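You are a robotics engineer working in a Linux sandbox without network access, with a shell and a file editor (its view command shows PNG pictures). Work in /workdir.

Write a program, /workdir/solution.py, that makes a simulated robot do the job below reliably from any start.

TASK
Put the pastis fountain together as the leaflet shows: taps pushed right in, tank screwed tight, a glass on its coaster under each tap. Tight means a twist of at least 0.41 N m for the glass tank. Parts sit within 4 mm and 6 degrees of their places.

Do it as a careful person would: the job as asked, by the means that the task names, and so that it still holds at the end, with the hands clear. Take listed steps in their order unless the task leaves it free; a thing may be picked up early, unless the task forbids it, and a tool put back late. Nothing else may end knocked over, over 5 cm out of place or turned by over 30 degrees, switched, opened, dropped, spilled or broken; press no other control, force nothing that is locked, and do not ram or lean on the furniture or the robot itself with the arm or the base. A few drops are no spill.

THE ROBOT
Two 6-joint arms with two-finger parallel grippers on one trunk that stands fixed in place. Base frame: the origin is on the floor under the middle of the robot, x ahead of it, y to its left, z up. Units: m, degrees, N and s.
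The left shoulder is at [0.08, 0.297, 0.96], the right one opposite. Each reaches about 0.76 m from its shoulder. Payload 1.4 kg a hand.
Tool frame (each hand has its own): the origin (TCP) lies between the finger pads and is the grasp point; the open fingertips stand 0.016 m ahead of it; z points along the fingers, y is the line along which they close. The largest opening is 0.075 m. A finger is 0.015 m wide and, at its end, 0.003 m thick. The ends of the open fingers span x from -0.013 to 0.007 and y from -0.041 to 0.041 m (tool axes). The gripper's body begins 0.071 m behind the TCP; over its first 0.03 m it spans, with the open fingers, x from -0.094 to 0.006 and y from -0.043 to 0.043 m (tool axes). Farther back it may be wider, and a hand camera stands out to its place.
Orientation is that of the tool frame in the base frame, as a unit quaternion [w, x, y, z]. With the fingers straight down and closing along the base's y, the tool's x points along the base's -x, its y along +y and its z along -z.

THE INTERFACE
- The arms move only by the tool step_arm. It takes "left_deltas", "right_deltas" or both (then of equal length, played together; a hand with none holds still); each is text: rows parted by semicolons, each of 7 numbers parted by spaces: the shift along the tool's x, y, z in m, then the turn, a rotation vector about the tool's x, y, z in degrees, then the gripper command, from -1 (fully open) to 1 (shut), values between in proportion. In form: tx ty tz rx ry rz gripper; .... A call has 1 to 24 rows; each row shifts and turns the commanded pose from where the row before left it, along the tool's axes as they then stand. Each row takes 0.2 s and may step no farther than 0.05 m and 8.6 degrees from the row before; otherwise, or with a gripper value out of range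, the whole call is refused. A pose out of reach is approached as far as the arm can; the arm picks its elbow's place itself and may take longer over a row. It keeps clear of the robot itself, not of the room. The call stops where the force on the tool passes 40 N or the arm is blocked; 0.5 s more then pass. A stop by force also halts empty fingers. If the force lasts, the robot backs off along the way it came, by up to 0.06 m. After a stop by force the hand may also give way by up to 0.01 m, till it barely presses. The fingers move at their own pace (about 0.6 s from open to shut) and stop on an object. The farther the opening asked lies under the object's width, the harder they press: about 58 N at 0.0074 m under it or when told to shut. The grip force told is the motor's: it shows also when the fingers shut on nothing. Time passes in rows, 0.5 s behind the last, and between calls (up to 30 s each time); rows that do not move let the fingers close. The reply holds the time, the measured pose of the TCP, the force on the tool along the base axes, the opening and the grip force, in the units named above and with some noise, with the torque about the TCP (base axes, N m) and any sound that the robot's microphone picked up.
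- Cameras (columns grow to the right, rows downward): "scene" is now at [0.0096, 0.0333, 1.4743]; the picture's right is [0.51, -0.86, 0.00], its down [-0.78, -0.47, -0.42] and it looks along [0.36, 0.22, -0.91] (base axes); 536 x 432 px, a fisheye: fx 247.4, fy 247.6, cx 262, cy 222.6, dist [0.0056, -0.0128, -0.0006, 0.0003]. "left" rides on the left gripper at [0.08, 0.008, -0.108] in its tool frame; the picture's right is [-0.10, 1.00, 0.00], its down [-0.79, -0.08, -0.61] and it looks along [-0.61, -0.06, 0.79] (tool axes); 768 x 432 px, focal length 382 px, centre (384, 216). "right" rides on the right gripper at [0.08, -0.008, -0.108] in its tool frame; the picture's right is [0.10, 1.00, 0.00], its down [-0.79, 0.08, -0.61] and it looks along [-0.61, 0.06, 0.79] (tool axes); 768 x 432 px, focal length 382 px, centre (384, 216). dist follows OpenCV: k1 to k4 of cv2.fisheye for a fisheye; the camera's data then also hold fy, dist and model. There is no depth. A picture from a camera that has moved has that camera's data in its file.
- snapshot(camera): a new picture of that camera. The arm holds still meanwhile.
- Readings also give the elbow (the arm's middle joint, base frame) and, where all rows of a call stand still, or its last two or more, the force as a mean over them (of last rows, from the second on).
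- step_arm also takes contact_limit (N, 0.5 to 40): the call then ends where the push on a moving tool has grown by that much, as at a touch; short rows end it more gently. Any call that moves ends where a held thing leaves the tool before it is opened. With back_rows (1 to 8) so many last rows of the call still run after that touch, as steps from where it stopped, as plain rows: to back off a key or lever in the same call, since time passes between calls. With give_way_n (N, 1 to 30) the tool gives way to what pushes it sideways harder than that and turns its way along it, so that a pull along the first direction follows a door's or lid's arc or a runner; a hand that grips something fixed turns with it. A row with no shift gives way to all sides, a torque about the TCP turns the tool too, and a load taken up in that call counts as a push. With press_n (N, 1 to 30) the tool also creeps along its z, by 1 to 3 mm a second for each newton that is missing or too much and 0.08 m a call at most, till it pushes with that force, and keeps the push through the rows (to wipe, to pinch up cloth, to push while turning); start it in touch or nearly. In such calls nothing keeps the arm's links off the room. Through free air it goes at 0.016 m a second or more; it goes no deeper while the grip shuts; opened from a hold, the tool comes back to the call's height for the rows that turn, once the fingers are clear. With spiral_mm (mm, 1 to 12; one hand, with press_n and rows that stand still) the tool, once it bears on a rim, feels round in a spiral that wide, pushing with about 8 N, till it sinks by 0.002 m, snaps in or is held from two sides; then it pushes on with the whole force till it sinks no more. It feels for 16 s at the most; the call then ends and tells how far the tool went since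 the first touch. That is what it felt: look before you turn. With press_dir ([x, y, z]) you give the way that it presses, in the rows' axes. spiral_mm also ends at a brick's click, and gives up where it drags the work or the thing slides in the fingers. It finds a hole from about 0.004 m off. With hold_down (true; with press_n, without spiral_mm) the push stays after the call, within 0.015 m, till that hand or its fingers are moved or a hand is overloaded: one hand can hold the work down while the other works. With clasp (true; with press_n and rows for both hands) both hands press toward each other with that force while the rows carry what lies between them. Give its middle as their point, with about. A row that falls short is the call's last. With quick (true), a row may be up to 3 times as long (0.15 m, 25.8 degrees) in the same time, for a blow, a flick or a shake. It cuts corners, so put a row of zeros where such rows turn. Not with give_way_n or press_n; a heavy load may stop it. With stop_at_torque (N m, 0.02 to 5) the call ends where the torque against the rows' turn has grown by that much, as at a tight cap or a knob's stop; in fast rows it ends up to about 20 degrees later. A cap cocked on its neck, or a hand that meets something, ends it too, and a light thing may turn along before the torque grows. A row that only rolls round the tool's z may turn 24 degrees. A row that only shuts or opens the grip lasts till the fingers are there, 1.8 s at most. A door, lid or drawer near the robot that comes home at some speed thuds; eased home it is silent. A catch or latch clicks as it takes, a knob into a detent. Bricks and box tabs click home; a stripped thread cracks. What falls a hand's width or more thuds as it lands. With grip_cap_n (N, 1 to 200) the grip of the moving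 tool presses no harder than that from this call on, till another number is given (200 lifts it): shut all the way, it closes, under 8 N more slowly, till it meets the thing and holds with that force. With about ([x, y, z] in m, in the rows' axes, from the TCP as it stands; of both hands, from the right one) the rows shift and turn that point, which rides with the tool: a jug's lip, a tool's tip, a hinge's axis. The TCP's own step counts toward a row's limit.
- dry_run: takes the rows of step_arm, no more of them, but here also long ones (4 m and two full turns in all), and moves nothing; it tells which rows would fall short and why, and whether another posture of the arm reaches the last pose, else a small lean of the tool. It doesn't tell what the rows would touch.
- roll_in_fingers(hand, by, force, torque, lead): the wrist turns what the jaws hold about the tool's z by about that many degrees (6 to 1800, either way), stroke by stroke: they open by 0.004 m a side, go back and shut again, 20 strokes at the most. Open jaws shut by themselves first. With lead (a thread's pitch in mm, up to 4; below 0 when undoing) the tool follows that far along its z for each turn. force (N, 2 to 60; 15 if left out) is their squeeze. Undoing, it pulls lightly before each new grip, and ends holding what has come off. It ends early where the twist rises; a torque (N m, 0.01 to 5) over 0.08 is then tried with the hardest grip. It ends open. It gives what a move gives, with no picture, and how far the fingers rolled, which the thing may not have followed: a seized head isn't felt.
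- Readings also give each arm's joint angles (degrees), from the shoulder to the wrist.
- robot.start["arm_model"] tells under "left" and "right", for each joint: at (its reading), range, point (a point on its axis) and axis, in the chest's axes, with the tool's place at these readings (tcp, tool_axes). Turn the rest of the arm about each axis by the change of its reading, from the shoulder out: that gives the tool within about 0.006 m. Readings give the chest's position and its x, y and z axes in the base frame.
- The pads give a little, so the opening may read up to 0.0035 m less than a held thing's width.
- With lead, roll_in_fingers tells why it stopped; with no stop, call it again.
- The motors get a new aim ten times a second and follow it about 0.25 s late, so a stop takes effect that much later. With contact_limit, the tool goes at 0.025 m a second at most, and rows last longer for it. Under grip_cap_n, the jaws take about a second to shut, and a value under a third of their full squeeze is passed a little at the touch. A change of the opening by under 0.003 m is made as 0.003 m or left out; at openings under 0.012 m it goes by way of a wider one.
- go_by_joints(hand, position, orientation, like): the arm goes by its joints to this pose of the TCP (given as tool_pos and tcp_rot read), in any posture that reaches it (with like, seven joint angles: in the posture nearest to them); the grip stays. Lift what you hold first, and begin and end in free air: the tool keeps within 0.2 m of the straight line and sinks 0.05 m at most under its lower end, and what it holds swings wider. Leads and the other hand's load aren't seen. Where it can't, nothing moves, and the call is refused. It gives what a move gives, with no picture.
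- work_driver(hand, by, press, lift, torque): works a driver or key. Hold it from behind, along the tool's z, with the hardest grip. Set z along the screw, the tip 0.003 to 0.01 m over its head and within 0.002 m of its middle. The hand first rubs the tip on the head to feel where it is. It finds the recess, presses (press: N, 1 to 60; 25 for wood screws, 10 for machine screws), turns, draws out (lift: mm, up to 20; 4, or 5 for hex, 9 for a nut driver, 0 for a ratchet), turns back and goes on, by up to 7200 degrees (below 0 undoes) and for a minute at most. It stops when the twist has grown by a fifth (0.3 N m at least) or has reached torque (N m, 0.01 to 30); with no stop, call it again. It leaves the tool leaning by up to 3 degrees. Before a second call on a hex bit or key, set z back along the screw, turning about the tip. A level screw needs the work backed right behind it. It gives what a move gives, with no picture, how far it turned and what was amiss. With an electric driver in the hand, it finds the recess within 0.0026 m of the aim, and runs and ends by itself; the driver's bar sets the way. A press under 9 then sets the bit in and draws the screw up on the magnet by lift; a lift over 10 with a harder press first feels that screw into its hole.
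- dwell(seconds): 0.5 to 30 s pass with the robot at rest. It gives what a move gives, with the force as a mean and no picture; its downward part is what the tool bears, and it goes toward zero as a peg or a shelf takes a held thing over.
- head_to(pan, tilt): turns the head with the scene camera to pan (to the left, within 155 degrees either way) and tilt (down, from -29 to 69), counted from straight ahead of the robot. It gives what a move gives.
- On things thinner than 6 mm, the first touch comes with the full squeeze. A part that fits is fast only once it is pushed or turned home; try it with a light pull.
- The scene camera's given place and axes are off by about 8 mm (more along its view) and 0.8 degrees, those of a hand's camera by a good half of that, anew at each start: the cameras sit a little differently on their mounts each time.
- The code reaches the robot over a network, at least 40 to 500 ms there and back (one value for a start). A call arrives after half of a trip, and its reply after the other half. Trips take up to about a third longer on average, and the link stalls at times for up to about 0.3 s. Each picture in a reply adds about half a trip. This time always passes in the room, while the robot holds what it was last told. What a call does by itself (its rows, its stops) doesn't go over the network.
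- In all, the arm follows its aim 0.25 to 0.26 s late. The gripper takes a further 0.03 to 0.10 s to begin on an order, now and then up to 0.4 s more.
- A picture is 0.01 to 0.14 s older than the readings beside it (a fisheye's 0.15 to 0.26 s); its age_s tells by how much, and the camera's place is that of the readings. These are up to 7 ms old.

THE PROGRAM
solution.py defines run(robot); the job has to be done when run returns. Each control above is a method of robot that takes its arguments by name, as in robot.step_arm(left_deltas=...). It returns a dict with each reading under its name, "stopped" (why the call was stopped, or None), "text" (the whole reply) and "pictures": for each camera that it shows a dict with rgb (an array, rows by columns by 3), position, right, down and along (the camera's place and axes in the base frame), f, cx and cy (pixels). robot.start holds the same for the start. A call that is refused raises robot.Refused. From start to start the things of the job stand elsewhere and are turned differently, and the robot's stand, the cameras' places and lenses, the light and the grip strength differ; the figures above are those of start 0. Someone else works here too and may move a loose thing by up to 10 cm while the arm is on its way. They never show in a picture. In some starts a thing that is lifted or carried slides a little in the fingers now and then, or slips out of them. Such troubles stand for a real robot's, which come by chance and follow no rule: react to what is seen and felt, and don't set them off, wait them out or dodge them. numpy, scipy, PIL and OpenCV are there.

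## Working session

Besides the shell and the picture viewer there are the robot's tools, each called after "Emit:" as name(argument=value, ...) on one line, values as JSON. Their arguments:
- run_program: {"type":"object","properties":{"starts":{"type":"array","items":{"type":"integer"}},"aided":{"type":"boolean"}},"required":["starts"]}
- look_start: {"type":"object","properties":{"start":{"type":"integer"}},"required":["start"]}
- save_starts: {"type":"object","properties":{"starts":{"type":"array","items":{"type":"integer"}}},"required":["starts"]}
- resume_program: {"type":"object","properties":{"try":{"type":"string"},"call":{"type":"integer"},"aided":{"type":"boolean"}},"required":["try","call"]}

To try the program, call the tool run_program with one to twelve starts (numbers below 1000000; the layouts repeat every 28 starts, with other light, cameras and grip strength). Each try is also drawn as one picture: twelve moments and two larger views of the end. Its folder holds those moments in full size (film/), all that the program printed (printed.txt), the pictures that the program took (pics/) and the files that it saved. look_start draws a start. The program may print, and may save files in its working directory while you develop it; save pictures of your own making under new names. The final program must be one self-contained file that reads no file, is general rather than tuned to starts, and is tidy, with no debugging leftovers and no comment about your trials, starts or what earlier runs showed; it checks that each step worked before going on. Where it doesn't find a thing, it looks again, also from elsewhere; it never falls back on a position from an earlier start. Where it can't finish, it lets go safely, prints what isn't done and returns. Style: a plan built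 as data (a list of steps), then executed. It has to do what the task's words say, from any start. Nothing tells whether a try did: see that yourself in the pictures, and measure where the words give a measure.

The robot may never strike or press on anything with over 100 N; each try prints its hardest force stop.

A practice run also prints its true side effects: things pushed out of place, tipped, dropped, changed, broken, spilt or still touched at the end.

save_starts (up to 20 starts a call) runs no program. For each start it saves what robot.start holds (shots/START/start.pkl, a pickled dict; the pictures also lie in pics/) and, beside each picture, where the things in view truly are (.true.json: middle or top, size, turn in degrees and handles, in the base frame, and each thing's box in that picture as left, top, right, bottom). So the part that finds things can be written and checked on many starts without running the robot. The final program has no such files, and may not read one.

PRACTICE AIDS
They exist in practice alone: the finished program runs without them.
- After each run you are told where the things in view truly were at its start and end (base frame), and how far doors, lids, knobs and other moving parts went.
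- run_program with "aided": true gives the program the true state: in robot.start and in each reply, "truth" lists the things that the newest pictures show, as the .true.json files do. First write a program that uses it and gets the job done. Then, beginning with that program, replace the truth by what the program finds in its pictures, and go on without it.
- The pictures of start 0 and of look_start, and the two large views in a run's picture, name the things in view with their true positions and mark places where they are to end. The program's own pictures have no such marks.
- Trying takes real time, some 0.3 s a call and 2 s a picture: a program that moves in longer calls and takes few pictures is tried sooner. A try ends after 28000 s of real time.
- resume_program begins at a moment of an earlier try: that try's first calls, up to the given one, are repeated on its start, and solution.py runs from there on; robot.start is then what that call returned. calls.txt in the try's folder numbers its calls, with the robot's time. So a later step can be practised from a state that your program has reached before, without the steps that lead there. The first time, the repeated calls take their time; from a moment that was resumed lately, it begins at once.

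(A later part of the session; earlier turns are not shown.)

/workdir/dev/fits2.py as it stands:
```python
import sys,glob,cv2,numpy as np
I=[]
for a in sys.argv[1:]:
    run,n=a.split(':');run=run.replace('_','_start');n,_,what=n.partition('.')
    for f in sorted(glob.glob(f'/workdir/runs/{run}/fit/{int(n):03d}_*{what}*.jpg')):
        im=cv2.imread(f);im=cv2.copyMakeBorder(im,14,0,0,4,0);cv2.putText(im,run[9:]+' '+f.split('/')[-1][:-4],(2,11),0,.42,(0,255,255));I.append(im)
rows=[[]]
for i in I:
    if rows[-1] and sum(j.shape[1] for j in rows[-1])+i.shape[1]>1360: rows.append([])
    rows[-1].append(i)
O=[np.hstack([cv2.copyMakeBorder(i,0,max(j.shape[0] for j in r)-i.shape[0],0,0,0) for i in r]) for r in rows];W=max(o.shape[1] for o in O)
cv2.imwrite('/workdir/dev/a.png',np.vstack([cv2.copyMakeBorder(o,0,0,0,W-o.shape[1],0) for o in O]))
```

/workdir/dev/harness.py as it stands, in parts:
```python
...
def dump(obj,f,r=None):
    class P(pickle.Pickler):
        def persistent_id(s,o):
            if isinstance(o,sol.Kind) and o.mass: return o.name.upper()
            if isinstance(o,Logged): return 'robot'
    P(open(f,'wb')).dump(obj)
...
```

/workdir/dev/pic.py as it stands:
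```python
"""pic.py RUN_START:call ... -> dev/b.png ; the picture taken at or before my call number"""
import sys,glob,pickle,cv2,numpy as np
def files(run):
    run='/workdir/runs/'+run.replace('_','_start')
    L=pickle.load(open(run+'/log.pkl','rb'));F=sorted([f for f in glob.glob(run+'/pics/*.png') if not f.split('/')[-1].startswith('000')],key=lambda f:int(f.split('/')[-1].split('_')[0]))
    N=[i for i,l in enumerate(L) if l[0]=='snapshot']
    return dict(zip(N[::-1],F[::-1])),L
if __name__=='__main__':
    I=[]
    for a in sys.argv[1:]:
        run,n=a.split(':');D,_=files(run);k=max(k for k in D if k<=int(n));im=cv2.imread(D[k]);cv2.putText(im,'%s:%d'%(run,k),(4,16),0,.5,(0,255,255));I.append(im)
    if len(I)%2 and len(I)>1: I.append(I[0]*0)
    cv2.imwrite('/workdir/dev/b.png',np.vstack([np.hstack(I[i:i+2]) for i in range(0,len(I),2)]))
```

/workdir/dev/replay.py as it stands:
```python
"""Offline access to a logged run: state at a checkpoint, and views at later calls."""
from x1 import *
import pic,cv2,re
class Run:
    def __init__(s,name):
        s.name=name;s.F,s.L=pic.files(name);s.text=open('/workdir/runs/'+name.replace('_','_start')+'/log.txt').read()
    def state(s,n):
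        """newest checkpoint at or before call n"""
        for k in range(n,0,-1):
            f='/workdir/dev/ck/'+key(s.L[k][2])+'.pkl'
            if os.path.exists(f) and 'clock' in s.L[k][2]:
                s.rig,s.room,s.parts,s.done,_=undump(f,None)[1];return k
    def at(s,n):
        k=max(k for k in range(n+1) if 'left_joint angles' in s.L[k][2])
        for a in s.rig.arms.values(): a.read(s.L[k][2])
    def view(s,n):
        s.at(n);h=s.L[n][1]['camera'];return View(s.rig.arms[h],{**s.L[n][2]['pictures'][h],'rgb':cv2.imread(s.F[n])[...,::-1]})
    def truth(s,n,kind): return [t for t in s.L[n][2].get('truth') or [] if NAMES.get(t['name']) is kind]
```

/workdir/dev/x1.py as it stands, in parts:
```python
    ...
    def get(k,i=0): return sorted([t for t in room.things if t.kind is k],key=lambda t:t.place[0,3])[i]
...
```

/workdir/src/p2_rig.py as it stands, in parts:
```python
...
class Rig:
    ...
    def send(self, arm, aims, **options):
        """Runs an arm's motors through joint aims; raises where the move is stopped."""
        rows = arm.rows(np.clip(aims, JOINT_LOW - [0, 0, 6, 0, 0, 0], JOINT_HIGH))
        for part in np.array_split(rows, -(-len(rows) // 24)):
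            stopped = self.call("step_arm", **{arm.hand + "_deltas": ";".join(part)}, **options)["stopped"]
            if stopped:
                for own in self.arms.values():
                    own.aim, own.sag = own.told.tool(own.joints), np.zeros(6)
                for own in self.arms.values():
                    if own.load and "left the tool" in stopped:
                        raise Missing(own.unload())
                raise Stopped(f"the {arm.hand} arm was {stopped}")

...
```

Emit:
run_program(starts=[224,246,258,241,247,256,253,242,250,240], aided=true)

```text
start 224: the program ran to its end; ended at 874 s after 552 calls; force stops 0; side effects: none; picture: runs/039_start224/film.png
truly, at the start (base frame, m): fountain foot middle [0.497, 0.157, 0.811], turned -63.0 degrees; blue coaster middle [0.436, 0.332, 0.749], turned -89.0 degrees; blue coaster middle [0.459, -0.039, 0.749], turned 127.0 degrees; pastis glass middle [0.535, 0.341, 0.779], turned -89.0 degrees; pastis glass middle [0.543, -0.023, 0.779], turned -89.0 degrees; tap block middle [0.511, 0.451, 0.762], turned -11.0 degrees; little tap middle [0.445, -0.128, 0.771], turned -89.0 degrees; little tap middle [0.525, -0.126, 0.771], turned -89.0 degrees; rubber seal middle [0.432, 0.517, 0.754], turned -89.0 degrees; ice sieve middle [0.593, -0.142, 0.763], turned -18.0 degrees; fountain lid middle [0.554, -0.256, 0.763], turned 66.0 degrees; glass tank middle [0.536, 0.57, 0.792], turned 116.0 degrees; yellow parts board middle [0.554, 0.16, 0.749], turned -89.0 degrees
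truly, at the end (base frame, m): fountain foot middle [0.503, 0.087, 0.811], turned 11.0 degrees; blue coaster middle [0.433, 0.074, 0.767], turned -94.0 degrees; blue coaster middle [0.573, 0.102, 0.767], turned 122.0 degrees; pastis glass middle [0.575, 0.102, 0.801], turned -93.0 degrees; pastis glass middle [0.435, 0.075, 0.801], turned -94.0 degrees; tap block middle [0.503, 0.087, 0.884], turned -172.0 degrees; little tap middle [0.546, 0.094, 0.88], turned 9.0 degrees; little tap middle [0.459, 0.082, 0.88], turned -173.0 degrees; rubber seal middle [0.503, 0.088, 0.893], turned -141.0 degrees; ice sieve middle [0.503, 0.087, 0.987], turned 2.0 degrees; fountain lid middle [0.503, 0.086, 1.023], turned 106.0 degrees; glass tank middle [0.503, 0.087, 0.946], turned -97.0 degrees
The fountain is assembled.
done: ['lid'] ['sieve: the sieve is not where it was'] calls 552 real 2336 cpu 211 mem 478

start 246: the program ran to its end; ended at 859 s after 607 calls; force stops 0; side effects: none; picture: runs/039_start246/film.png
truly, at the start (base frame, m): fountain foot middle [0.55, 0.15, 0.811], turned -175.0 degrees; blue coaster middle [0.459, 0.299, 0.749], turned 135.0 degrees; blue coaster middle [0.45, 0.01, 0.749], turned 41.0 degrees; pastis glass middle [0.593, 0.355, 0.779], turned -54.0 degrees; pastis glass middle [0.628, -0.078, 0.779], turned 16.0 degrees; tap block middle [0.484, 0.437, 0.762], turned -90.0 degrees; little tap middle [0.482, -0.118, 0.771], turned -90.0 degrees; little tap middle [0.562, -0.119, 0.771], turned -90.0 degrees; rubber seal middle [0.484, 0.527, 0.754], turned -90.0 degrees; ice sieve middle [0.571, -0.287, 0.759], turned -153.0 degrees; fountain lid middle [0.449, -0.231, 0.763], turned -133.0 degrees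; glass tank middle [0.581, 0.501, 0.792], turned 124.0 degrees
truly, at the end (base frame, m): fountain foot middle [0.523, 0.151, 0.811], turned -130.0 degrees; blue coaster middle [0.569, 0.205, 0.767], turned 170.0 degrees; blue coaster middle [0.477, 0.097, 0.767], turned 48.0 degrees; pastis glass middle [0.57, 0.204, 0.801], turned -19.0 degrees; pastis glass middle [0.479, 0.098, 0.801], turned 37.0 degrees; tap block middle [0.523, 0.151, 0.884], turned -133.0 degrees; little tap middle [0.493, 0.118, 0.88], turned -132.0 degrees; ice sieve middle [0.521, 0.151, 0.987], turned -87.0 degrees; fountain lid middle [0.52, 0.151, 1.023], turned -86.0 degrees; glass tank middle [0.523, 0.151, 0.946], turned -64.0 degrees
The fountain is assembled.
done: ['lid'] [] calls 607 real 2477 cpu 170 mem 403

start 258: the program ran to its end; ended at 1359 s after 640 calls; force stops 0; side effects: none; picture: runs/039_start258/film.png
truly, at the start (base frame, m): fountain foot middle [0.48, 0.113, 0.811], turned -2.0 degrees; blue coaster middle [0.343, 0.372, 0.746], turned -50.0 degrees; blue coaster middle [0.402, -0.05, 0.749], turned -90.0 degrees; pastis glass middle [0.52, 0.301, 0.779], turned 13.0 degrees; pastis glass middle [0.545, -0.066, 0.779], turned 71.0 degrees; tap block middle [0.44, 0.555, 0.762], turned 56.0 degrees; little tap middle [0.402, -0.16, 0.771], turned -90.0 degrees; little tap middle [0.482, -0.16, 0.771], turned -90.0 degrees; rubber seal middle [0.402, 0.485, 0.754], turned -90.0 degrees; ice sieve middle [0.522, -0.252, 0.763], turned -62.0 degrees; fountain lid middle [0.407, -0.297, 0.763], turned 135.0 degrees; glass tank middle [0.491, 0.456, 0.792], turned -93.0 degrees
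truly, at the end (base frame, m): fountain foot middle [0.48, 0.113, 0.811], turned -2.0 degrees; blue coaster middle [0.408, 0.116, 0.767], turned 159.0 degrees; blue coaster middle [0.551, 0.111, 0.767], turned -77.0 degrees; pastis glass middle [0.552, 0.111, 0.801], turned 10.0 degrees; pastis glass middle [0.408, 0.116, 0.801], turned 70.0 degrees; tap block middle [0.48, 0.113, 0.884], turned -4.0 degrees; little tap middle [0.524, 0.111, 0.88], turned -3.0 degrees; little tap middle [0.436, 0.117, 0.88], turned 175.0 degrees; ice sieve middle [0.382, 0.333, 0.763], turned 25.0 degrees; fountain lid middle [0.407, -0.297, 0.763], turned 135.0 degrees; glass tank middle [0.48, 0.113, 0.946], turned 73.0 degrees
Stopped because the tank cannot be found.
Not done: sieve, lid
done: ['tank'] ['sieve: the right hand cannot reach along its way', 'sieve: the tank is not where it was', 'sieve: the tank cannot be found', 'sieve: the tank cannot be found', 'sieve: the tank cannot be found', 'sieve: the tank cannot be found'] calls 640 real 3654 cpu 623 mem 538

start 241: the program ran to its end; ended at 783 s after 532 calls; force stops 0; side effects: none; picture: runs/039_start241/film.png
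truly, at the start (base frame, m): fountain foot middle [0.495, 0.115, 0.811], turned -2.0 degrees; blue coaster middle [0.422, 0.345, 0.749], turned -70.0 degrees; blue coaster middle [0.415, -0.005, 0.749], turned 132.0 degrees; pastis glass middle [0.515, 0.301, 0.779], turned 73.0 degrees; pastis glass middle [0.533, 0.006, 0.779], turned -90.0 degrees; tap block middle [0.395, 0.493, 0.762], turned 175.0 degrees; little tap middle [0.433, -0.097, 0.771], turned -90.0 degrees; little tap middle [0.513, -0.097, 0.771], turned -90.0 degrees; rubber seal middle [0.431, 0.548, 0.754], turned -90.0 degrees; ice sieve middle [0.554, -0.239, 0.763], turned 127.0 degrees; fountain lid middle [0.423, -0.265, 0.759], turned -176.0 degrees; glass tank middle [0.529, 0.441, 0.792], turned 101.0 degrees; yellow parts board middle [0.547, 0.188, 0.749], turned -90.0 degrees
truly, at the end (base frame, m): fountain foot middle [0.495, 0.115, 0.811], turned -2.0 degrees; blue coaster middle [0.422, 0.118, 0.767], turned -102.0 degrees; blue coaster middle [0.568, 0.114, 0.767], turned 139.0 degrees; pastis glass middle [0.424, 0.116, 0.801], turned 56.0 degrees; pastis glass middle [0.567, 0.114, 0.801], turned -62.0 degrees; tap block middle [0.495, 0.115, 0.884], turned -5.0 degrees; little tap middle [0.451, 0.119, 0.88], turned 175.0 degrees; ice sieve middle [0.495, 0.116, 0.987], turned -177.0 degrees; fountain lid middle [0.494, 0.116, 1.023], turned -106.0 degrees; glass tank middle [0.495, 0.115, 0.946], turned -96.0 degrees
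The fountain is assembled.
done: ['lid'] [] calls 532 real 2284 cpu 137 mem 423

start 247: the program ran to its end; ended at 875 s after 559 calls; force stops 0; side effects: none; picture: runs/039_start247/film.png
truly, at the start (base frame, m): fountain foot middle [0.502, 0.025, 0.811], turned -90.0 degrees; blue coaster middle [0.38, 0.102, 0.749], turned -75.0 degrees; blue coaster middle [0.345, -0.056, 0.747], turned 171.0 degrees; pastis glass middle [0.544, 0.202, 0.779], turned 41.0 degrees; pastis glass middle [0.502, -0.157, 0.779], turned -90.0 degrees; tap block middle [0.462, 0.462, 0.762], turned -78.0 degrees; little tap middle [0.402, -0.26, 0.771], turned -90.0 degrees; little tap middle [0.482, -0.26, 0.771], turned -90.0 degrees; rubber seal middle [0.402, 0.385, 0.754], turned -90.0 degrees; ice sieve middle [0.542, -0.383, 0.763], turned -36.0 degrees; fountain lid middle [0.425, -0.178, 0.763], turned 73.0 degrees; glass tank middle [0.507, 0.335, 0.792], turned -90.0 degrees; yellow parts board middle [0.517, 0.025, 0.749], turned -90.0 degrees
truly, at the end (base frame, m): fountain foot middle [0.463, 0.044, 0.811], turned -140.0 degrees; blue coaster middle [0.519, 0.089, 0.767], turned -35.0 degrees; blue coaster middle [0.409, -0.002, 0.767], turned 166.0 degrees; pastis glass middle [0.521, 0.088, 0.801], turned 65.0 degrees; pastis glass middle [0.41, -0.001, 0.801], turned -80.0 degrees; tap block middle [0.463, 0.044, 0.884], turned -143.0 degrees; little tap middle [0.429, 0.017, 0.88], turned -142.0 degrees; ice sieve middle [0.463, 0.044, 0.987], turned 1.0 degrees; fountain lid middle [0.463, 0.043, 1.023], turned 76.0 degrees; glass tank middle [0.463, 0.044, 0.946], turned 87.0 degrees
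The fountain is assembled.
done: ['lid'] [] calls 559 real 2391 cpu 155 mem 477

start 256: the program ran to its end; ended at 930 s after 561 calls; force stops 0; side effects: none; picture: runs/039_start256/film.png
truly, at the start (base frame, m): fountain foot middle [0.502, 0.121, 0.811], turned -1.0 degrees; blue coaster middle [0.355, 0.297, 0.749], turned -34.0 degrees; blue coaster middle [0.354, -0.006, 0.749], turned -134.0 degrees; pastis glass middle [0.512, 0.292, 0.779], turned -18.0 degrees; pastis glass middle [0.502, -0.007, 0.779], turned -90.0 degrees; tap block middle [0.465, 0.606, 0.762], turned -38.0 degrees; little tap middle [0.402, -0.11, 0.771], turned -90.0 degrees; little tap middle [0.482, -0.11, 0.771], turned -90.0 degrees; rubber seal middle [0.402, 0.535, 0.754], turned -90.0 degrees; fountain lid middle [0.336, -0.264, 0.758], turned -6.0 degrees; glass tank middle [0.507, 0.485, 0.792], turned -90.0 degrees; yellow parts board middle [0.517, 0.175, 0.749], turned -90.0 degrees
truly, at the end (base frame, m): fountain foot middle [0.502, 0.121, 0.811], turned -1.0 degrees; blue coaster middle [0.431, 0.122, 0.767], turned -65.0 degrees; blue coaster middle [0.574, 0.12, 0.767], turned -121.0 degrees; pastis glass middle [0.433, 0.121, 0.801], turned -76.0 degrees; tap block middle [0.502, 0.121, 0.884], turned 177.0 degrees; little tap middle [0.458, 0.124, 0.88], turned 176.0 degrees; ice sieve middle [0.501, 0.121, 0.987], turned 5.0 degrees; fountain lid middle [0.502, 0.121, 1.023], turned 53.0 degrees; glass tank middle [0.502, 0.121, 0.946], turned 72.0 degrees
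The fountain is assembled.
done: ['lid'] ['tap block: the block is not where it was', 'sieve: the sieve is not where it was'] calls 561 real 2435 cpu 172 mem 401

start 253: the program ran to its end; ended at 1006 s after 580 calls; force stops 0; side effects: none; picture: runs/039_start253/film.png
truly, at the start (base frame, m): fountain foot middle [0.534, 0.138, 0.811], turned -90.0 degrees; blue coaster middle [0.427, 0.35, 0.749], turned -94.0 degrees; blue coaster middle [0.42, -0.009, 0.749], turned -2.0 degrees; pastis glass middle [0.532, 0.351, 0.779], turned 49.0 degrees; pastis glass middle [0.533, -0.044, 0.779], turned -90.0 degrees; tap block middle [0.44, 0.448, 0.762], turned -171.0 degrees; little tap middle [0.433, -0.146, 0.771], turned -90.0 degrees; little tap middle [0.513, -0.147, 0.771], turned -90.0 degrees; rubber seal middle [0.437, 0.499, 0.754], turned -90.0 degrees; ice sieve middle [0.523, -0.322, 0.757], turned 73.0 degrees; fountain lid middle [0.426, -0.281, 0.763], turned -66.0 degrees; glass tank middle [0.573, 0.5, 0.792], turned 126.0 degrees; yellow parts board middle [0.549, 0.138, 0.749], turned -90.0 degrees
truly, at the end (base frame, m): fountain foot middle [0.502, 0.115, 0.811], turned -170.0 degrees; blue coaster middle [0.431, 0.102, 0.767], turned -113.0 degrees; pastis glass middle [0.432, 0.104, 0.801], turned -95.0 degrees; tap block middle [0.502, 0.115, 0.884], turned -172.0 degrees; little tap middle [0.458, 0.109, 0.88], turned -173.0 degrees; ice sieve middle [0.501, 0.115, 0.987], turned 128.0 degrees; fountain lid middle [0.5, 0.116, 1.023], turned -28.0 degrees; glass tank middle [0.502, 0.115, 0.946], turned -90.0 degrees
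The fountain is assembled.
done: ['lid'] ['lid: the tank is not where it was'] calls 580 real 2745 cpu 165 mem 460

start 242: the program ran to its end; ended at 903 s after 561 calls; force stops 0; side effects: none; picture: runs/039_start242/film.png
truly, at the start (base frame, m): fountain foot middle [0.491, 0.03, 0.811], turned 103.0 degrees; blue coaster middle [0.369, 0.088, 0.749], turned -93.0 degrees; blue coaster middle [0.357, -0.062, 0.749], turned -124.0 degrees; pastis glass middle [0.529, 0.231, 0.779], turned 64.0 degrees; pastis glass middle [0.496, -0.172, 0.779], turned 174.0 degrees; tap block middle [0.382, 0.469, 0.76], turned -128.0 degrees; little tap middle [0.383, -0.265, 0.771], turned -91.0 degrees; little tap middle [0.463, -0.266, 0.771], turned -91.0 degrees; rubber seal middle [0.391, 0.38, 0.754], turned -91.0 degrees; ice sieve middle [0.519, -0.354, 0.763], turned 56.0 degrees; fountain lid middle [0.379, -0.159, 0.763], turned 174.0 degrees; glass tank middle [0.395, 0.281, 0.792], turned 69.0 degrees; yellow parts board middle [0.502, 0.019, 0.749], turned -91.0 degrees
truly, at the end (base frame, m): fountain foot middle [0.449, 0.009, 0.811], turned 79.0 degrees; blue coaster middle [0.464, 0.079, 0.767], turned -148.0 degrees; blue coaster middle [0.435, -0.062, 0.767], turned -74.0 degrees; pastis glass middle [0.465, 0.079, 0.801], turned -5.0 degrees; pastis glass middle [0.435, -0.06, 0.801], turned -146.0 degrees; tap block middle [0.449, 0.009, 0.884], turned -104.0 degrees; little tap middle [0.459, 0.052, 0.88], turned 77.0 degrees; little tap middle [0.439, -0.034, 0.88], turned -104.0 degrees; ice sieve middle [0.449, 0.008, 0.987], turned 88.0 degrees; fountain lid middle [0.448, 0.008, 1.023], turned -169.0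 degrees; glass tank middle [0.449, 0.009, 0.946], turned -120.0 degrees
The fountain is assembled.
done: ['lid'] ['second glass: the glass is not where it was'] calls 561 real 2447 cpu 161 mem 470

start 250: the program ran to its end; ended at 1182 s after 625 calls; force stops 0; side effects: none; picture: runs/039_start250/film.png
truly, at the start (base frame, m): fountain foot middle [0.494, 0.178, 0.811], turned -90.0 degrees; blue coaster middle [0.394, 0.353, 0.749], turned -90.0 degrees; blue coaster middle [0.359, 0.034, 0.749], turned 66.0 degrees; pastis glass middle [0.535, 0.363, 0.779], turned -43.0 degrees; pastis glass middle [0.515, -0.018, 0.779], turned 109.0 degrees; tap block middle [0.355, 0.289, 0.762], turned -10.0 degrees; little tap middle [0.394, -0.107, 0.771], turned -90.0 degrees; little tap middle [0.474, -0.107, 0.771], turned -90.0 degrees; rubber seal middle [0.394, 0.538, 0.754], turned -90.0 degrees; ice sieve middle [0.533, -0.136, 0.763], turned 172.0 degrees; fountain lid middle [0.516, -0.243, 0.763], turned 114.0 degrees; glass tank middle [0.516, 0.579, 0.792], turned 87.0 degrees; yellow parts board middle [0.509, 0.178, 0.749], turned -90.0 degrees
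truly, at the end (base frame, m): fountain foot middle [0.459, 0.152, 0.811], turned -129.0 degrees; blue coaster middle [0.504, 0.208, 0.767], turned -99.0 degrees; blue coaster middle [0.413, 0.097, 0.767], turned 72.0 degrees; pastis glass middle [0.506, 0.207, 0.801], turned -37.0 degrees; pastis glass middle [0.415, 0.098, 0.801], turned 130.0 degrees; tap block middle [0.459, 0.152, 0.884], turned -132.0 degrees; little tap middle [0.489, 0.185, 0.88], turned 48.0 degrees; little tap middle [0.43, 0.12, 0.88], turned -133.0 degrees; rubber seal middle [0.459, 0.153, 0.893], turned -119.0 degrees; ice sieve middle [0.46, 0.153, 0.987], turned -166.0 degrees; fountain lid middle [0.46, 0.154, 1.023], turned 151.0 degrees; glass tank middle [0.459, 0.152, 0.946], turned 177.0 degrees
The fountain is assembled.
done: ['lid'] ['lid: the tank is not where it was', 'lid: the right hand cannot reach along its way'] calls 625 real 2979 cpu 168 mem 381

start 240: the program ran to its end; ended at 789 s after 600 calls; force stops 0; side effects: none; picture: runs/039_start240/film.png
truly, at the start (base frame, m): fountain foot middle [0.414, 0.232, 0.811], turned 178.0 degrees; blue coaster middle [0.326, 0.346, 0.749], turned -105.0 degrees; blue coaster middle [0.308, 0.028, 0.749], turned -179.0 degrees; pastis glass middle [0.452, 0.357, 0.779], turned -90.0 degrees; pastis glass middle [0.475, -0.019, 0.779], turned -165.0 degrees; tap block middle [0.308, 0.6, 0.762], turned 125.0 degrees; little tap middle [0.352, -0.11, 0.771], turned -90.0 degrees; little tap middle [0.432, -0.11, 0.771], turned -90.0 degrees; rubber seal middle [0.352, 0.535, 0.754], turned -90.0 degrees; ice sieve middle [0.454, -0.235, 0.763], turned -168.0 degrees; fountain lid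 middle [0.322, -0.228, 0.763], turned 44.0 degrees; glass tank middle [0.472, 0.528, 0.792], turned -87.0 degrees; yellow parts board middle [0.467, 0.175, 0.749], turned -90.0 degrees
truly, at the end (base frame, m): fountain foot middle [0.416, 0.119, 0.811], turned 169.0 degrees; blue coaster middle [0.487, 0.106, 0.767], turned -161.0 degrees; blue coaster middle [0.344, 0.133, 0.767], turned -145.0 degrees; pastis glass middle [0.346, 0.132, 0.801], turned -115.0 degrees; pastis glass middle [0.487, 0.107, 0.801], turned -130.0 degrees; tap block middle [0.416, 0.119, 0.884], turned -12.0 degrees; little tap middle [0.373, 0.129, 0.88], turned 168.0 degrees; ice sieve middle [0.415, 0.12, 0.987], turned -135.0 degrees; fountain lid middle [0.415, 0.12, 1.023], turned 69.0 degrees; glass tank middle [0.416, 0.119, 0.946], turned 56.0 degrees
The fountain is assembled.
done: ['lid'] ['lid: the tank is not where it was'] calls 600 real 2358 cpu 166 mem 422
```

```bash
cd /workdir; sed -n '/STEP sieve/,$p' runs/039_start258/log.txt | sed 's/ sd \[.*//' | cut -c1-170 | awk '!/find tank 0\./ || ++k<14' | head -90
```

```text
487 STEP sieve clock 822 real 2299
487   take sieve right grip 0 lean 52 [0.523 -0.251 0.760] tilt 1
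490    refit sieve 0.58 n288 [3.3 -0.7 -2.2] [0.3 0.1 -0.0]
491    settle 0 [-0.8 0.1 -0.2] [-0.0 0.1 0.0]
492    shut w 56.2 17N
494    held sieve 0.54 n281 [-0.3 0.4 -0.1] [0.4 -0.0 -0.2]
496    held sieve 0.57 n281 [-0.1 -0.2 -0.0] [-0.3 -0.1 0.1]
496    refit tank 0.66 n138 [1.0 -0.7 3.6] [-0.3 -0.1 0.0]
497    stray [0.4 -0.4 -0.0]
498    held sieve 0.60 n281 [-0.2 -0.2 0.0] [-0.0 -0.0 0.0]
498    refit tank 0.70 n160 [2.0 0.8 1.8] [0.1 -0.2 -0.0]
498    offset out 41.2 aside 1.9 turn 0.3 true [-3.1 -1.7 41.5] tilt 1/0
499    stray [-1.6 -1.1 0.0]
500    held sieve 0.60 n281 [0.2 0.2 -0.0] [-0.0 -0.0 -0.0]
500    refit tank 0.63 n191 [1.2 -0.1 0.0] [0.4 0.1 -0.0]
500    offset out 30.7 aside 2.9 turn 0.8 true [-4.1 -0.7 30.5] tilt 1/0
501    stray [2.7 3.0 -0.0]
502    held sieve 0.61 n281 [-0.1 -0.1 -0.0] [0.0 0.1 0.0]
502    refit tank 0.68 n187 [0.0 -0.3 -0.3] [0.0 -0.0 -0.0]
502    offset out 35.9 aside 3.9 turn 0.8 true [0.9 2.3 36.5] tilt 0/0
503    stray [1.9 3.3 -0.0]
504    held sieve 0.57 n281 [0.2 0.2 -0.0] [0.0 0.1 -0.0]
504    refit tank 0.49 n184 [2.6 2.4 4.0] [-0.1 -0.9 0.0]
504    offset out 29.8 aside 1.0 turn 1.4 true [-0.1 1.3 29.5] tilt 0/0
505    stray [-1.9 -3.0 0.0]
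506    held sieve 0.59 n254 [-0.6 -0.5 0.0] [-0.1 -0.0 0.0]
506    refit tank 0.35 n169 [5.1 3.7 2.7] [-0.8 -0.6 0.1]
506    refit tank 0.45 n137 [11.2 7.4 -3.4] [-3.8 0.6 0.5]
506    offset out 29.9 aside 20.7 turn 4.4 true [1.9 -0.7 33.5] tilt 1/0
506    offset out 29.9 aside 20.7 turn 4.4 true [1.9 -0.7 33.5] tilt 1/0
506 TROUBLE Trouble('the right hand cannot reach along its way') fit>run>back_off>line
506 STEP sieve clock 0 real 2353
508    held sieve 0.62 n280 [0.7 0.8 -0.1] [0.2 0.2 -0.2]
516    refit sieve 0.54 n318 [1.9 -0.4 -0.3] [0.5 0.2 -0.1]
516   take sieve left grip 0 lean 30 [0.406 -0.024 0.761] tilt 1
520    refit sieve 0.48 n392 [-2.2 -9.3 4.2] [-0.5 -0.4 0.1]
522    refit sieve 0.47 n407 [0.6 0.1 0.9] [-0.6 -0.5 0.1]
525    settle 2 [1.3 1.3 0.4] [-0.0 -0.3 0.2]
526    shut w 55.8 16N
528    held sieve 0.45 n385 [0.9 -0.8 -1.6] [-0.5 -0.1 0.0]
530    held sieve 0.39 n384 [0.1 -0.0 -0.3] [0.4 0.1 -0.1]
530    refit tank 0.06 n285 [5.0 3.8 3.1] [0.7 -0.2 -0.1]
530    refit tank 0.15 n277 [-9.4 -11.6 4.1] [2.5 -1.6 -0.4]
530    offset out 49.0 aside 1.2 turn 0.4 true [15.9 17.3 54.5] tilt 3/0
531    offset out 42.5 aside 0.2 turn 0.4 true [15.9 17.3 47.5] tilt 4/0
531 TROUBLE Missing('the tank is not where it was') fit>run>tries>look>sight>refit
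531 STEP sieve clock 902 real 2442
531   find tank [0.497 0.126 0.951]
536    find tank 0.19 n566 [1.0 1.1 -2.9] [-3.2 3.4 -0.1]
536    find tank 0.05 n323 [3.4 -0.9 -1.4] [-0.7 1.4 0.0]
536    find tank 0.22 n582 [0.8 3.1 -1.6] [0.9 1.4 -0.6]
536    find tank 0.17 n429 [1.1 1.1 -3.6] [-1.3 1.9 1.2]
536    find tank 0.29 n232 [1.6 3.8 -4.0] [0.3 0.1 -0.2]
536    find tank 0.22 n453 [2.9 4.9 -4.0] [1.2 0.9 -0.8]
536    find tank 0.22 n585 [-4.7 -5.9 1.6] [0.4 -1.0 -0.3]
536    find tank 0.21 n347 [3.4 1.0 1.3] [-0.7 -4.6 -1.8]
536    find tank 0.21 n592 [5.7 1.0 -6.6] [0.7 -2.6 -4.1]
536    find tank 0.21 n579 [5.9 9.2 -6.2] [6.1 -1.7 -0.7]
536    find tank 0.46 n326 [-1.9 1.0 -4.3] [-4.6 -7.6 11.6]
536    find tank 0.26 n456 [2.6 1.0 -0.9] [-5.2 -12.5 9.9]
536    find tank 0.30 n546 [-7.5 -1.8 0.3] [4.2 -4.5 -8.8]
536 draw list index out of range
536 draw list index out of range
536 draw list index out of range
536 draw list index out of range
536 draw list index out of range
536 draw list index out of range
556 TROUBLE in find Trouble('the tank cannot be found')
556 TROUBLE Trouble('the tank cannot be found') recover>regain>find
556 STEP sieve clock 0 real 2703
556   find tank [0.497 0.126 0.951]
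560 draw list index out of range
560 draw list index out of range
560 draw list index out of range
560 draw list index out of range
560 draw list index out of range
580 TROUBLE in find Trouble('the tank cannot be found')
580 TROUBLE Trouble('the tank cannot be found') recover>regain>find
580 STEP sieve clock 0 real 2960
580   find tank [0.497 0.126 0.951]
584 draw list index out of range
584 draw list index out of range
584 draw list index out of range
584 draw list index out of range
584 draw list index out of range
584 draw list index out of range
604 TROUBLE in find Trouble('the tank cannot be found')
604 TROUBLE Trouble('the tank cannot be found') recover>regain>find
604 STEP sieve clock 0 real 3244
604   find tank [0.497 0.126 0.951]
```

```bash
cd /workdir; for s in 253 250 240; do echo == $s; sed -n '/STEP lid/,$p' runs/039_start$s/log.txt | sed 's/ sd \[.*//' | grep -v stray | cut -c1-150 | sed '/found/q' | tail -24; done; grep -A1 -B8 "cannot reach" runs/039_start250/log.txt | sed 's/ sd \[.*//' | cut -c1-150
```

```text
== 253
542    refit sieve 0.50 n288 [-0.0 -0.3 0.5] [-0.3 -1.4 -0.1]
542    offset out 18.1 aside 0.3 turn 0.4 true [0.0 0.0 18.0] tilt 1/0
544    held lid 0.45 n220 [-0.3 0.2 0.3] [-0.3 -0.4 0.0]
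544    refit sieve 0.49 n309 [0.2 0.2 0.0] [-0.3 -1.4 -0.3]
544    offset out 15.1 aside 0.0 turn 0.3 true [0.0 0.0 15.0] tilt 1/0
546    held lid 0.47 n220 [0.2 -0.1 -0.3] [0.4 0.5 -0.0]
546    refit sieve 0.44 n298 [4.8 -0.2 -3.0] [1.2 -1.6 -1.4]
546    offset out 15.1 aside 4.6 turn 1.5 true [0.0 0.0 13.0] tilt 1/0
548    held lid 0.46 n218 [-0.1 -0.0 0.2] [-0.2 -0.4 -0.0]
548    refit sieve 0.47 n264 [-2.4 -0.0 0.9] [1.4 -0.0 -1.1]
548    offset out 7.1 aside 1.2 turn 1.8 true [2.0 -1.0 5.0] tilt 1/0
550    held lid 0.44 n222 [-0.2 0.2 0.3] [-0.4 -0.6 -0.0]
550    refit sieve 0.29 n283 [1.0 -0.3 2.4] [0.5 1.2 -0.6]
550    offset out 4.1 aside 1.6 turn 2.3 true [3.0 0.0 3.0] tilt 1/4
552    held lid 0.49 n199 [-0.0 -0.0 -0.0] [-0.1 0.1 0.0]
552    refit sieve 0.27 n271 [-2.1 1.9 5.0] [0.0 1.0 -0.6]
552    refit sieve 0.32 n264 [-0.4 4.0 1.3] [3.7 3.6 -2.4]
552    offset out 5.0 aside 0.5 turn 0.4 true [5.0 -1.0 2.0] tilt 2/7
553    offset out 23.8 aside 1.2 turn 0.2 true [9.0 -2.0 24.0] tilt 3/0
553 TROUBLE Missing('the tank is not where it was') fit>run>tries>approach>look>sight>refit
553 STEP lid clock 954 real 2644
553   find tank [0.507 0.112 0.947]
558    find tank 0.44 n415 [-1.9 5.2 -1.6] [0.1 -0.6 0.0]
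558   found [0.505 0.117 0.945] tilt 1 [0.502, 0.115, 0.946]
== 250
552    held lid 0.42 n224 [-0.0 -0.2 0.2] [1.3 -0.8 -0.1]
552    refit sieve 0.48 n218 [-0.2 0.7 1.8] [1.5 0.7 0.4]
552    offset out 10.2 aside 4.1 turn 0.8 true [3.0 1.0 11.0] tilt 1/0
554    held lid 0.49 n224 [-0.2 -0.1 -0.1] [-0.4 0.4 -0.0]
554    refit sieve 0.46 n249 [-0.0 -0.7 -3.0] [1.2 0.8 0.1]
554    offset out 24.4 aside 1.3 turn 0.4 true [-1.0 -1.0 24.0] tilt 1/0
556    held lid 0.46 n225 [0.1 0.1 0.0] [0.1 -0.0 -0.0]
556    refit sieve 0.34 n216 [0.3 -0.9 3.1] [0.8 1.2 0.3]
556    refit sieve 0.39 n215 [-0.3 0.4 2.9] [2.1 2.0 1.5]
556    offset out 4.0 aside 0.9 turn 0.2 true [0.0 0.0 5.0] tilt 0/0
558    held lid 0.42 n190 [0.0 0.1 0.1] [0.1 -0.3 0.0]
558    refit sieve 0.21 n219 [0.2 -3.5 0.2] [-0.6 -1.1 -0.2]
558    refit sieve 0.27 n224 [-0.6 -0.7 -2.5] [1.5 2.8 1.4]
558    offset out 4.4 aside 1.5 turn 0.2 true [-2.0 1.0 7.0] tilt 0/0
559    offset out 21.0 aside 3.5 turn 0.3 true [1.0 5.0 23.0] tilt 0/0
559 TROUBLE Missing('the tank is not where it was') fit>run>tries>approach>look>sight>refit
559 STEP lid clock 1042 real 2756
559   find tank [0.460 0.152 0.952]
559    find tank 0.00 n0 [-0.0 0.0 -0.0] [0.0 0.0 0.0]
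559 draw list index out of range
559    find tank 0.00 n0 [0.0 0.0 -0.0] [0.0 0.0 0.0]
559 draw list index out of range
567    find tank 0.48 n28 [0.7 0.1 0.6] [0.1 0.0 -0.0]
567   found [0.461 0.152 0.953] tilt 2 [0.459, 0.152, 0.946]
== 240
562    held lid 0.56 n222 [-0.0 -0.1 -0.0] [0.1 0.2 -0.0]
562    refit sieve 0.47 n380 [3.3 -1.5 -0.1] [-0.8 -1.1 -0.2]
564    held lid 0.52 n220 [0.0 -0.1 -0.0] [0.0 -0.1 -0.0]
564    refit sieve 0.32 n368 [4.2 0.1 -4.2] [1.5 -1.0 -1.0]
564    offset out 19.9 aside 5.3 turn 2.4 true [0.0 1.0 16.0] tilt 0/0
566    held lid 0.50 n223 [0.1 -0.1 -0.1] [0.1 0.2 -0.0]
566    refit sieve 0.31 n382 [-0.6 -1.1 -1.1] [2.0 -0.5 -1.6]
566    offset out 13.0 aside 3.0 turn 0.4 true [4.0 0.0 9.0] tilt 2/0
568    held lid 0.51 n223 [-0.1 0.1 0.1] [-0.3 -0.6 -0.0]
568    refit sieve 0.35 n378 [-0.4 -1.0 -0.9] [2.4 -0.0 -1.5]
568    offset out 12.4 aside 1.5 turn 1.3 true [5.0 -2.0 8.0] tilt 2/0
570    held lid 0.49 n222 [-0.0 0.1 0.1] [-0.4 -0.3 0.0]
570    refit sieve 0.34 n381 [1.0 -0.6 1.3] [3.2 0.2 -1.8]
570    offset out 11.2 aside 2.2 turn 1.9 true [6.0 -2.0 7.0] tilt 3/2
572    held lid 0.52 n220 [0.1 -0.1 -0.0] [-0.2 -0.3 -0.0]
572    refit sieve 0.24 n373 [-4.6 3.3 4.1] [0.8 0.6 -0.5]
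572    refit sieve 0.32 n376 [-2.3 1.9 2.4] [5.5 2.9 -4.9]
572    offset out 11.1 aside 3.4 turn 2.1 true [8.0 -3.0 4.0] tilt 4/5
573    offset out 21.6 aside 2.4 turn 0.6 true [9.0 -5.0 17.0] tilt 5/0
573 TROUBLE Missing('the tank is not where it was') fit>run>tries>approach>look>sight>refit
573 STEP lid clock 749 real 2275
573   find tank [0.422 0.114 0.942]
578    find tank 0.57 n395 [-4.2 6.9 1.8] [-2.9 0.1 0.1]
578   found [0.417 0.121 0.944] tilt 1 [0.416, 0.119, 0.946]
577    held lid 0.46 n240 [0.0 -0.2 0.2] [2.7 -1.3 -0.2]
577    refit sieve 0.47 n203 [0.9 -2.7 1.3] [0.1 0.8 -0.0]
577    offset out 5.9 aside 3.7 turn 4.9 true [-2.0 2.0 6.0] tilt 3/0
578    stray [5.6 7.4 -0.1]
579    held lid 0.33 n242 [-0.4 -0.2 -0.0] [0.8 -1.6 0.1]
579    refit sieve 0.08 n109 [-3.3 -0.4 -1.3] [-0.1 -0.2 0.0]
579    refit sieve 0.17 n229 [13.4 7.8 11.3] [-1.9 -1.4 0.4]
579    offset out 30.1 aside 10.1 turn 6.1 
579 TROUBLE Trouble('the right hand cannot reach along its way') fit>run>back_off>line
579 STEP lid clock 0 real 2833
```

```bash
cd /workdir; python3 dev/fits2.py 039_258:502.refit_tank 039_258:504.refit_tank 039_258:506.refit_tank 039_240:562.sieve 039_240:564.sieve 039_240:568.sieve 039_253:544.sieve 039_253:546.sieve 039_250:554.sieve 039_250:556.sieve 039_250:558.sieve; python3 dev/pic.py 039_258:504 039_258:506 039_240:564 039_250:556; cd dev; python3 - <<'EOF'
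from replay import *
np.set_printoptions(precision=1,suppress=True,linewidth=200)
print(JOINT_LOW,JOINT_HIGH)
for name,h,rng in (('039_258','right',range(495,507)),('039_250','right',range(547,560)),('039_240',None,range(561,573))):
    R=Run(name)
    for n in rng:
        r=R.L[n][2]
        if 'left_joint angles' in r:
            hh='left' if 'left_deltas' in R.L[n][1] else 'right'
            print(name,n,hh,np.array(r[hh+'_joint angles']),np.array(r[hh+'_tool_pos'])*1000,r[hh+'_force'],[l for l in r['text'].split('\n') if 'short' in l or 'reach' in l])
EOF
```

```text
[-148.  -88.   22.  -88.    2. -118.] [173. 118. 175.  88. 178. 118.]
039_258 495 right [43.7 45.8  0.  34.5 53.8 93.9  1.7] [ 488.3   94.6 1046.4] [-0.6, -1.1, -1.6] []
039_258 497 right [43.5 48.3  0.  30.3 55.9 93.9  1.7] [ 491.3   96.3 1043. ] [1.5, 2.1, 1.5] []
039_258 499 right [43.3 48.2  0.  32.5 54.7 93.3  1.8] [ 491.8   96.2 1033. ] [-1.6, 0.9, -0.6] []
039_258 501 right [43.2 49.2  0.  30.4 54.5 93.3  1.9] [ 496.9   99.4 1037.1] [0.4, 0.3, -0.3] []
039_258 503 right [43.3 45.6  0.  38.2 49.2 93.3  1.8] [ 495.7   99.4 1034.5] [-0.9, 0.0, -1.1] []
039_258 505 right [43.5 44.9  0.  39.6 49.4 94.   1.3] [ 493.5   96.2 1032.7] [5.0, 3.6, 1.1] []
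039_250 547 right [  5.2  23.4   0.  134.3 -33.9  82.6  -4.9] [ 504.4 -242.   828.9] [-0.6, 0.5, -1.9] []
039_250 549 right [49.9 41.6  0.  39.5 41.8 91.   1.8] [ 451.8  162.1 1087.4] [-5.9, -7.8, -5.3] []
039_250 551 right [50.  36.   0.  51.2 33.6 91.   1.9] [ 447.5  159.3 1085.1] [5.8, 7.4, 3.8] []
039_250 553 right [49.9 35.8  0.  48.8 36.4 90.6  1.9] [ 444.1  155.7 1096.3] [-6.0, -6.0, -5.4] []
039_250 555 right [49.9 35.9  0.  52.  33.7 90.5  1.4] [ 446.4  158.  1078.9] [3.2, 3.8, 0.8] []
039_250 557 right [49.7 35.9  0.  51.8 34.5 89.9  1.4] [ 445.   156.4 1079.2] [-5.2, -6.1, -5.5] []
039_250 559 right [49.7 40.5  0.  39.7 42.1 89.8  1.4] [ 448.4  160.2 1096. ] [-4.1, -5.1, -3.9] []
039_240 561 left [25.6  3.   0.  86.9 52.3 88.5  0.5] [ 411.1  126.5 1067.4] [1.0, -1.1, -2.2] []
039_240 563 left [25.3  2.2  0.  90.5 48.9 87.6  0.6] [ 411.7  125.7 1056.3] [3.5, -2.8, 2.4] []
039_240 565 left [26.4  4.   0.  90.  48.8 89.6 -0.3] [ 415.3  122.4 1048.6] [-2.4, 1.6, -2.0] []
039_240 567 left [26.6  4.3  0.  90.  48.4 88.9 -1.5] [ 416.3  119.8 1046.9] [-0.2, 0.5, 1.4] []
039_240 569 left [26.6  5.5  0.  88.4 49.3 88.4 -3.1] [ 419.1  118.  1046.9] [-2.2, 1.7, -0.8] []
039_240 571 left [26.7  6.   0.  87.8 49.6 88.1 -5. ] [ 420.3  117.1 1046.7] [-1.5, 0.5, 4.0] []
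```

View /workdir/dev/a.png

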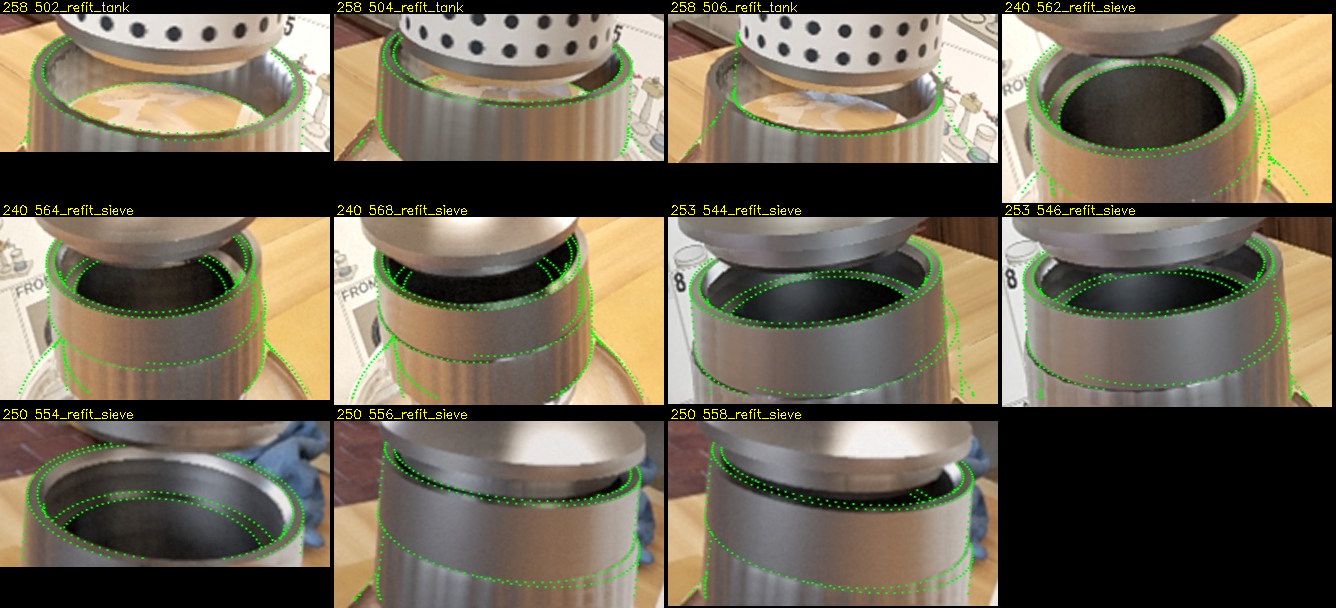

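View /workdir/dev/b.png

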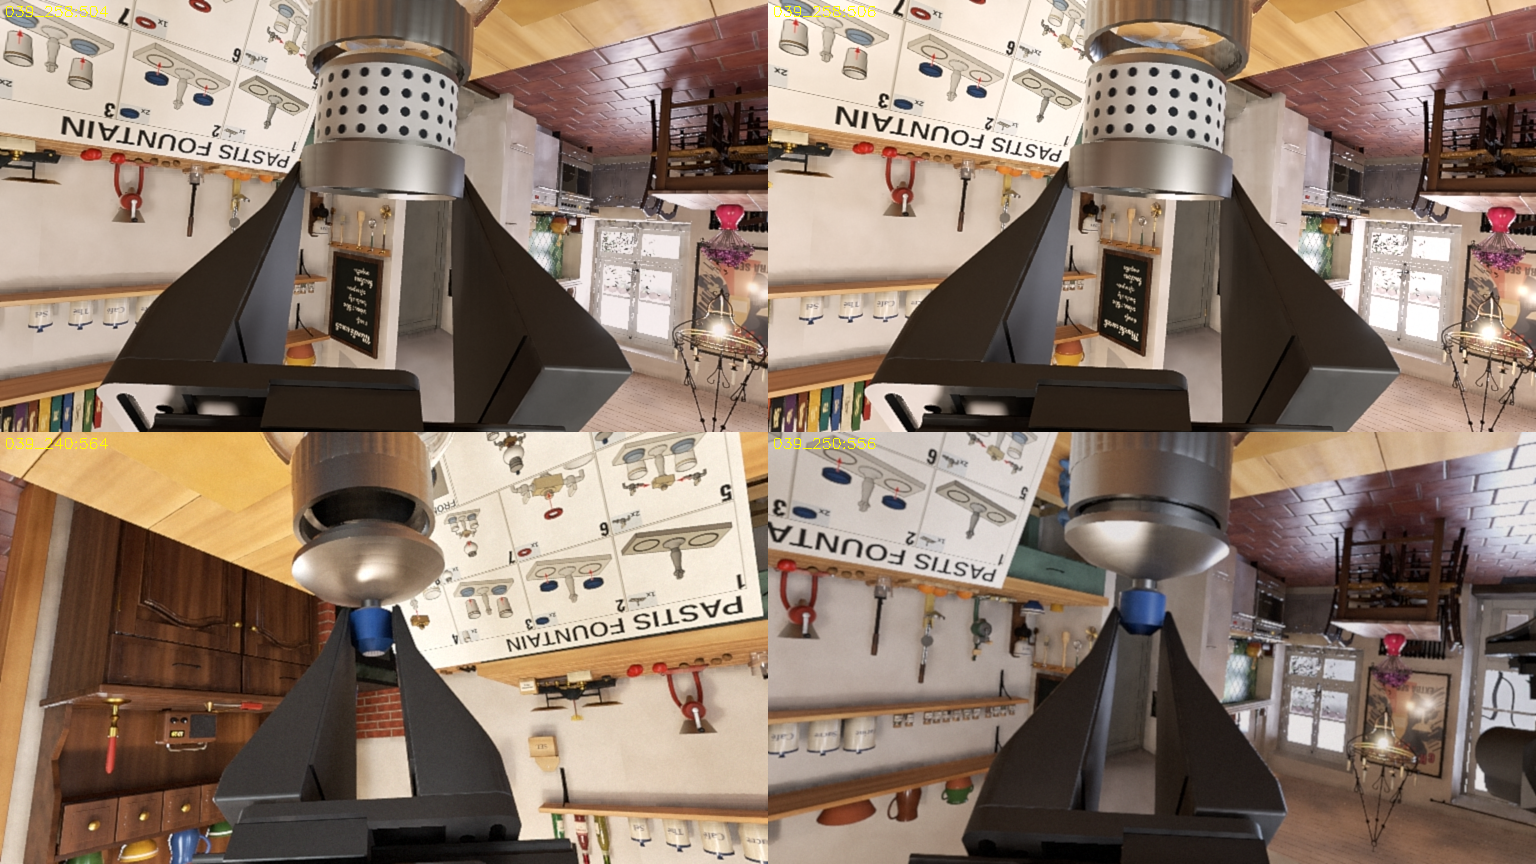

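```bash
cd /workdir/dev; cat > t42.py <<'EOF'
"""insertion effort against posture"""
from replay import *
import glob
rows=[]
for d in sorted(sum((glob.glob('/workdir/runs/%s_*'%b) for b in sys.argv[1:]),[])):
    try: R=Run(d.split('/')[-1].replace('_start','_'))
    except Exception as e: print(d,e);continue
    for blk in re.split(r'\n(?=\d+ STEP )',R.text)[1:]:
        name=re.match(r'\d+ STEP (.*) clock',blk)[1];S=re.findall(r'\n(\d+) +stray \[(.*)\]',blk)
        if not S: continue
        n=int(S[0][0]);h='left' if 'left_deltas' in R.L[n][1] else 'right';q=R.L[n][2].get(h+'_joint angles')
        if q is None: continue
        st=np.array([[float(x) for x in s.split()] for _,s in S]);lean=re.findall(r'take .* lean (\S+)',blk)
        rows.append((name.split()[-1],q[3],q[4],int(lean[-1]) if lean else 99,len(S),len(re.findall('approach',blk)),np.linalg.norm(st[:4],axis=1).max(),'TROUBLE' in blk and 'left the tool' not in blk,R.name))
pickle.dump(rows,open('/tmp/rows.pkl','wb'))
for lo,hi in ((0,40),(40,48),(48,56),(56,66),(66,80),(80,100),(100,180)):
    r=[x for x in rows if lo<=x[1]<hi]
    if r: print(lo,hi,len(r),'moves %.1f attempts %.2f stray %.1f trouble %.2f'%tuple(np.mean([x[4:8] for x in r],0)),collections.Counter(x[0] for x in r).most_common(4))
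for k in ('coaster','glass','block','tap','seal','tank','sieve','lid'):
    r=[x for x in rows if x[0]==k];print(k,len(r),'moves %.1f attempts %.2f stray %.1f trouble %.2f'%tuple(np.mean([x[4:8] for x in r],0)))
print([(x[0],round(x[1]),x[3],x[4],x[8]) for x in rows if x[7] or x[5]>2])
EOF
python3 t42.py 028 029 032 037 039
```

```text
0 40 7 moves 4.7 attempts 0.86 stray 2.5 trouble 0.14 [('sieve', 5), ('tap', 1), ('coaster', 1)]
40 48 26 moves 5.9 attempts 1.12 stray 2.4 trouble 0.04 [('tap', 8), ('sieve', 7), ('coaster', 5), ('lid', 5)]
48 56 52 moves 5.1 attempts 1.12 stray 2.2 trouble 0.04 [('coaster', 13), ('sieve', 11), ('lid', 9), ('tap', 6)]
56 66 119 moves 5.7 attempts 1.16 stray 2.0 trouble 0.04 [('tank', 21), ('glass', 19), ('tap', 19), ('lid', 16)]
66 80 110 moves 7.3 attempts 1.45 stray 2.0 trouble 0.09 [('tap', 24), ('glass', 22), ('seal', 18), ('block', 15)]
80 100 117 moves 6.1 attempts 1.15 stray 2.1 trouble 0.06 [('tap', 27), ('glass', 26), ('coaster', 18), ('block', 15)]
100 180 58 moves 4.7 attempts 1.02 stray 1.9 trouble 0.00 [('coaster', 29), ('glass', 22), ('tap', 5), ('block', 2)]
coaster 92 moves 4.7 attempts 1.12 stray 2.2 trouble 0.00
glass 90 moves 6.2 attempts 1.19 stray 2.2 trouble 0.02
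block 49 moves 9.4 attempts 1.86 stray 1.6 trouble 0.12
tap 90 moves 6.1 attempts 1.11 stray 2.3 trouble 0.08
seal 41 moves 5.1 attempts 1.02 stray 1.7 trouble 0.00
tank 41 moves 5.3 attempts 1.17 stray 1.9 trouble 0.07
sieve 40 moves 5.2 attempts 1.02 stray 1.7 trouble 0.03
lid 46 moves 5.8 attempts 1.13 stray 2.3 trouble 0.15
[('coaster', 62, 10, 22, '028_115'), ('tap', 48, 99, 18, '028_115'), ('tank', 63, 38, 5, '028_120'), ('lid', 89, 52, 5, '028_131'), ('glass', 64, 30, 15, '028_141'), ('lid', 94, 52, 5, '028_141'), ('tank', 60, 38, 9, '028_151'), ('tap', 64, 28, 5, '028_166'), ('tap', 60, 99, 5, '028_166'), ('tap', 70, 99, 6, '028_166'), ('tap', 72, 99, 5, '028_166'), ('tap', 64, 99, 5, '028_166'), ('tap', 74, 99, 5, '028_166'), ('block', 69, 20, 43, '029_198'), ('block', 70, 99, 40, '029_198'), ('block', 70, 99, 41, '029_198'), ('block', 70, 99, 43, '029_198'), ('block', 70, 99, 40, '029_198'), ('block', 69, 99, 40, '029_198'), ('lid', 65, 38, 33, '029_200'), ('sieve', 45, 52, 23, '029_205'), ('coaster', 54, 20, 20, '032_210'), ('tank', 52, 30, 12, '032_210'), ('glass', 80, 99, 64, '032_213'), ('glass', 99, 30, 5, '032_214'), ('tap', 83, 20, 12, '032_219'), ('lid', 78, 52, 5, '037_221'), ('lid', 90, 38, 5, '039_240'), ('lid', 51, 52, 4, '039_250'), ('lid', 43, 99, 4, '039_250'), ('lid', 86, 52, 14, '039_253'), ('sieve', 30, 52, 5, '039_258')]
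```

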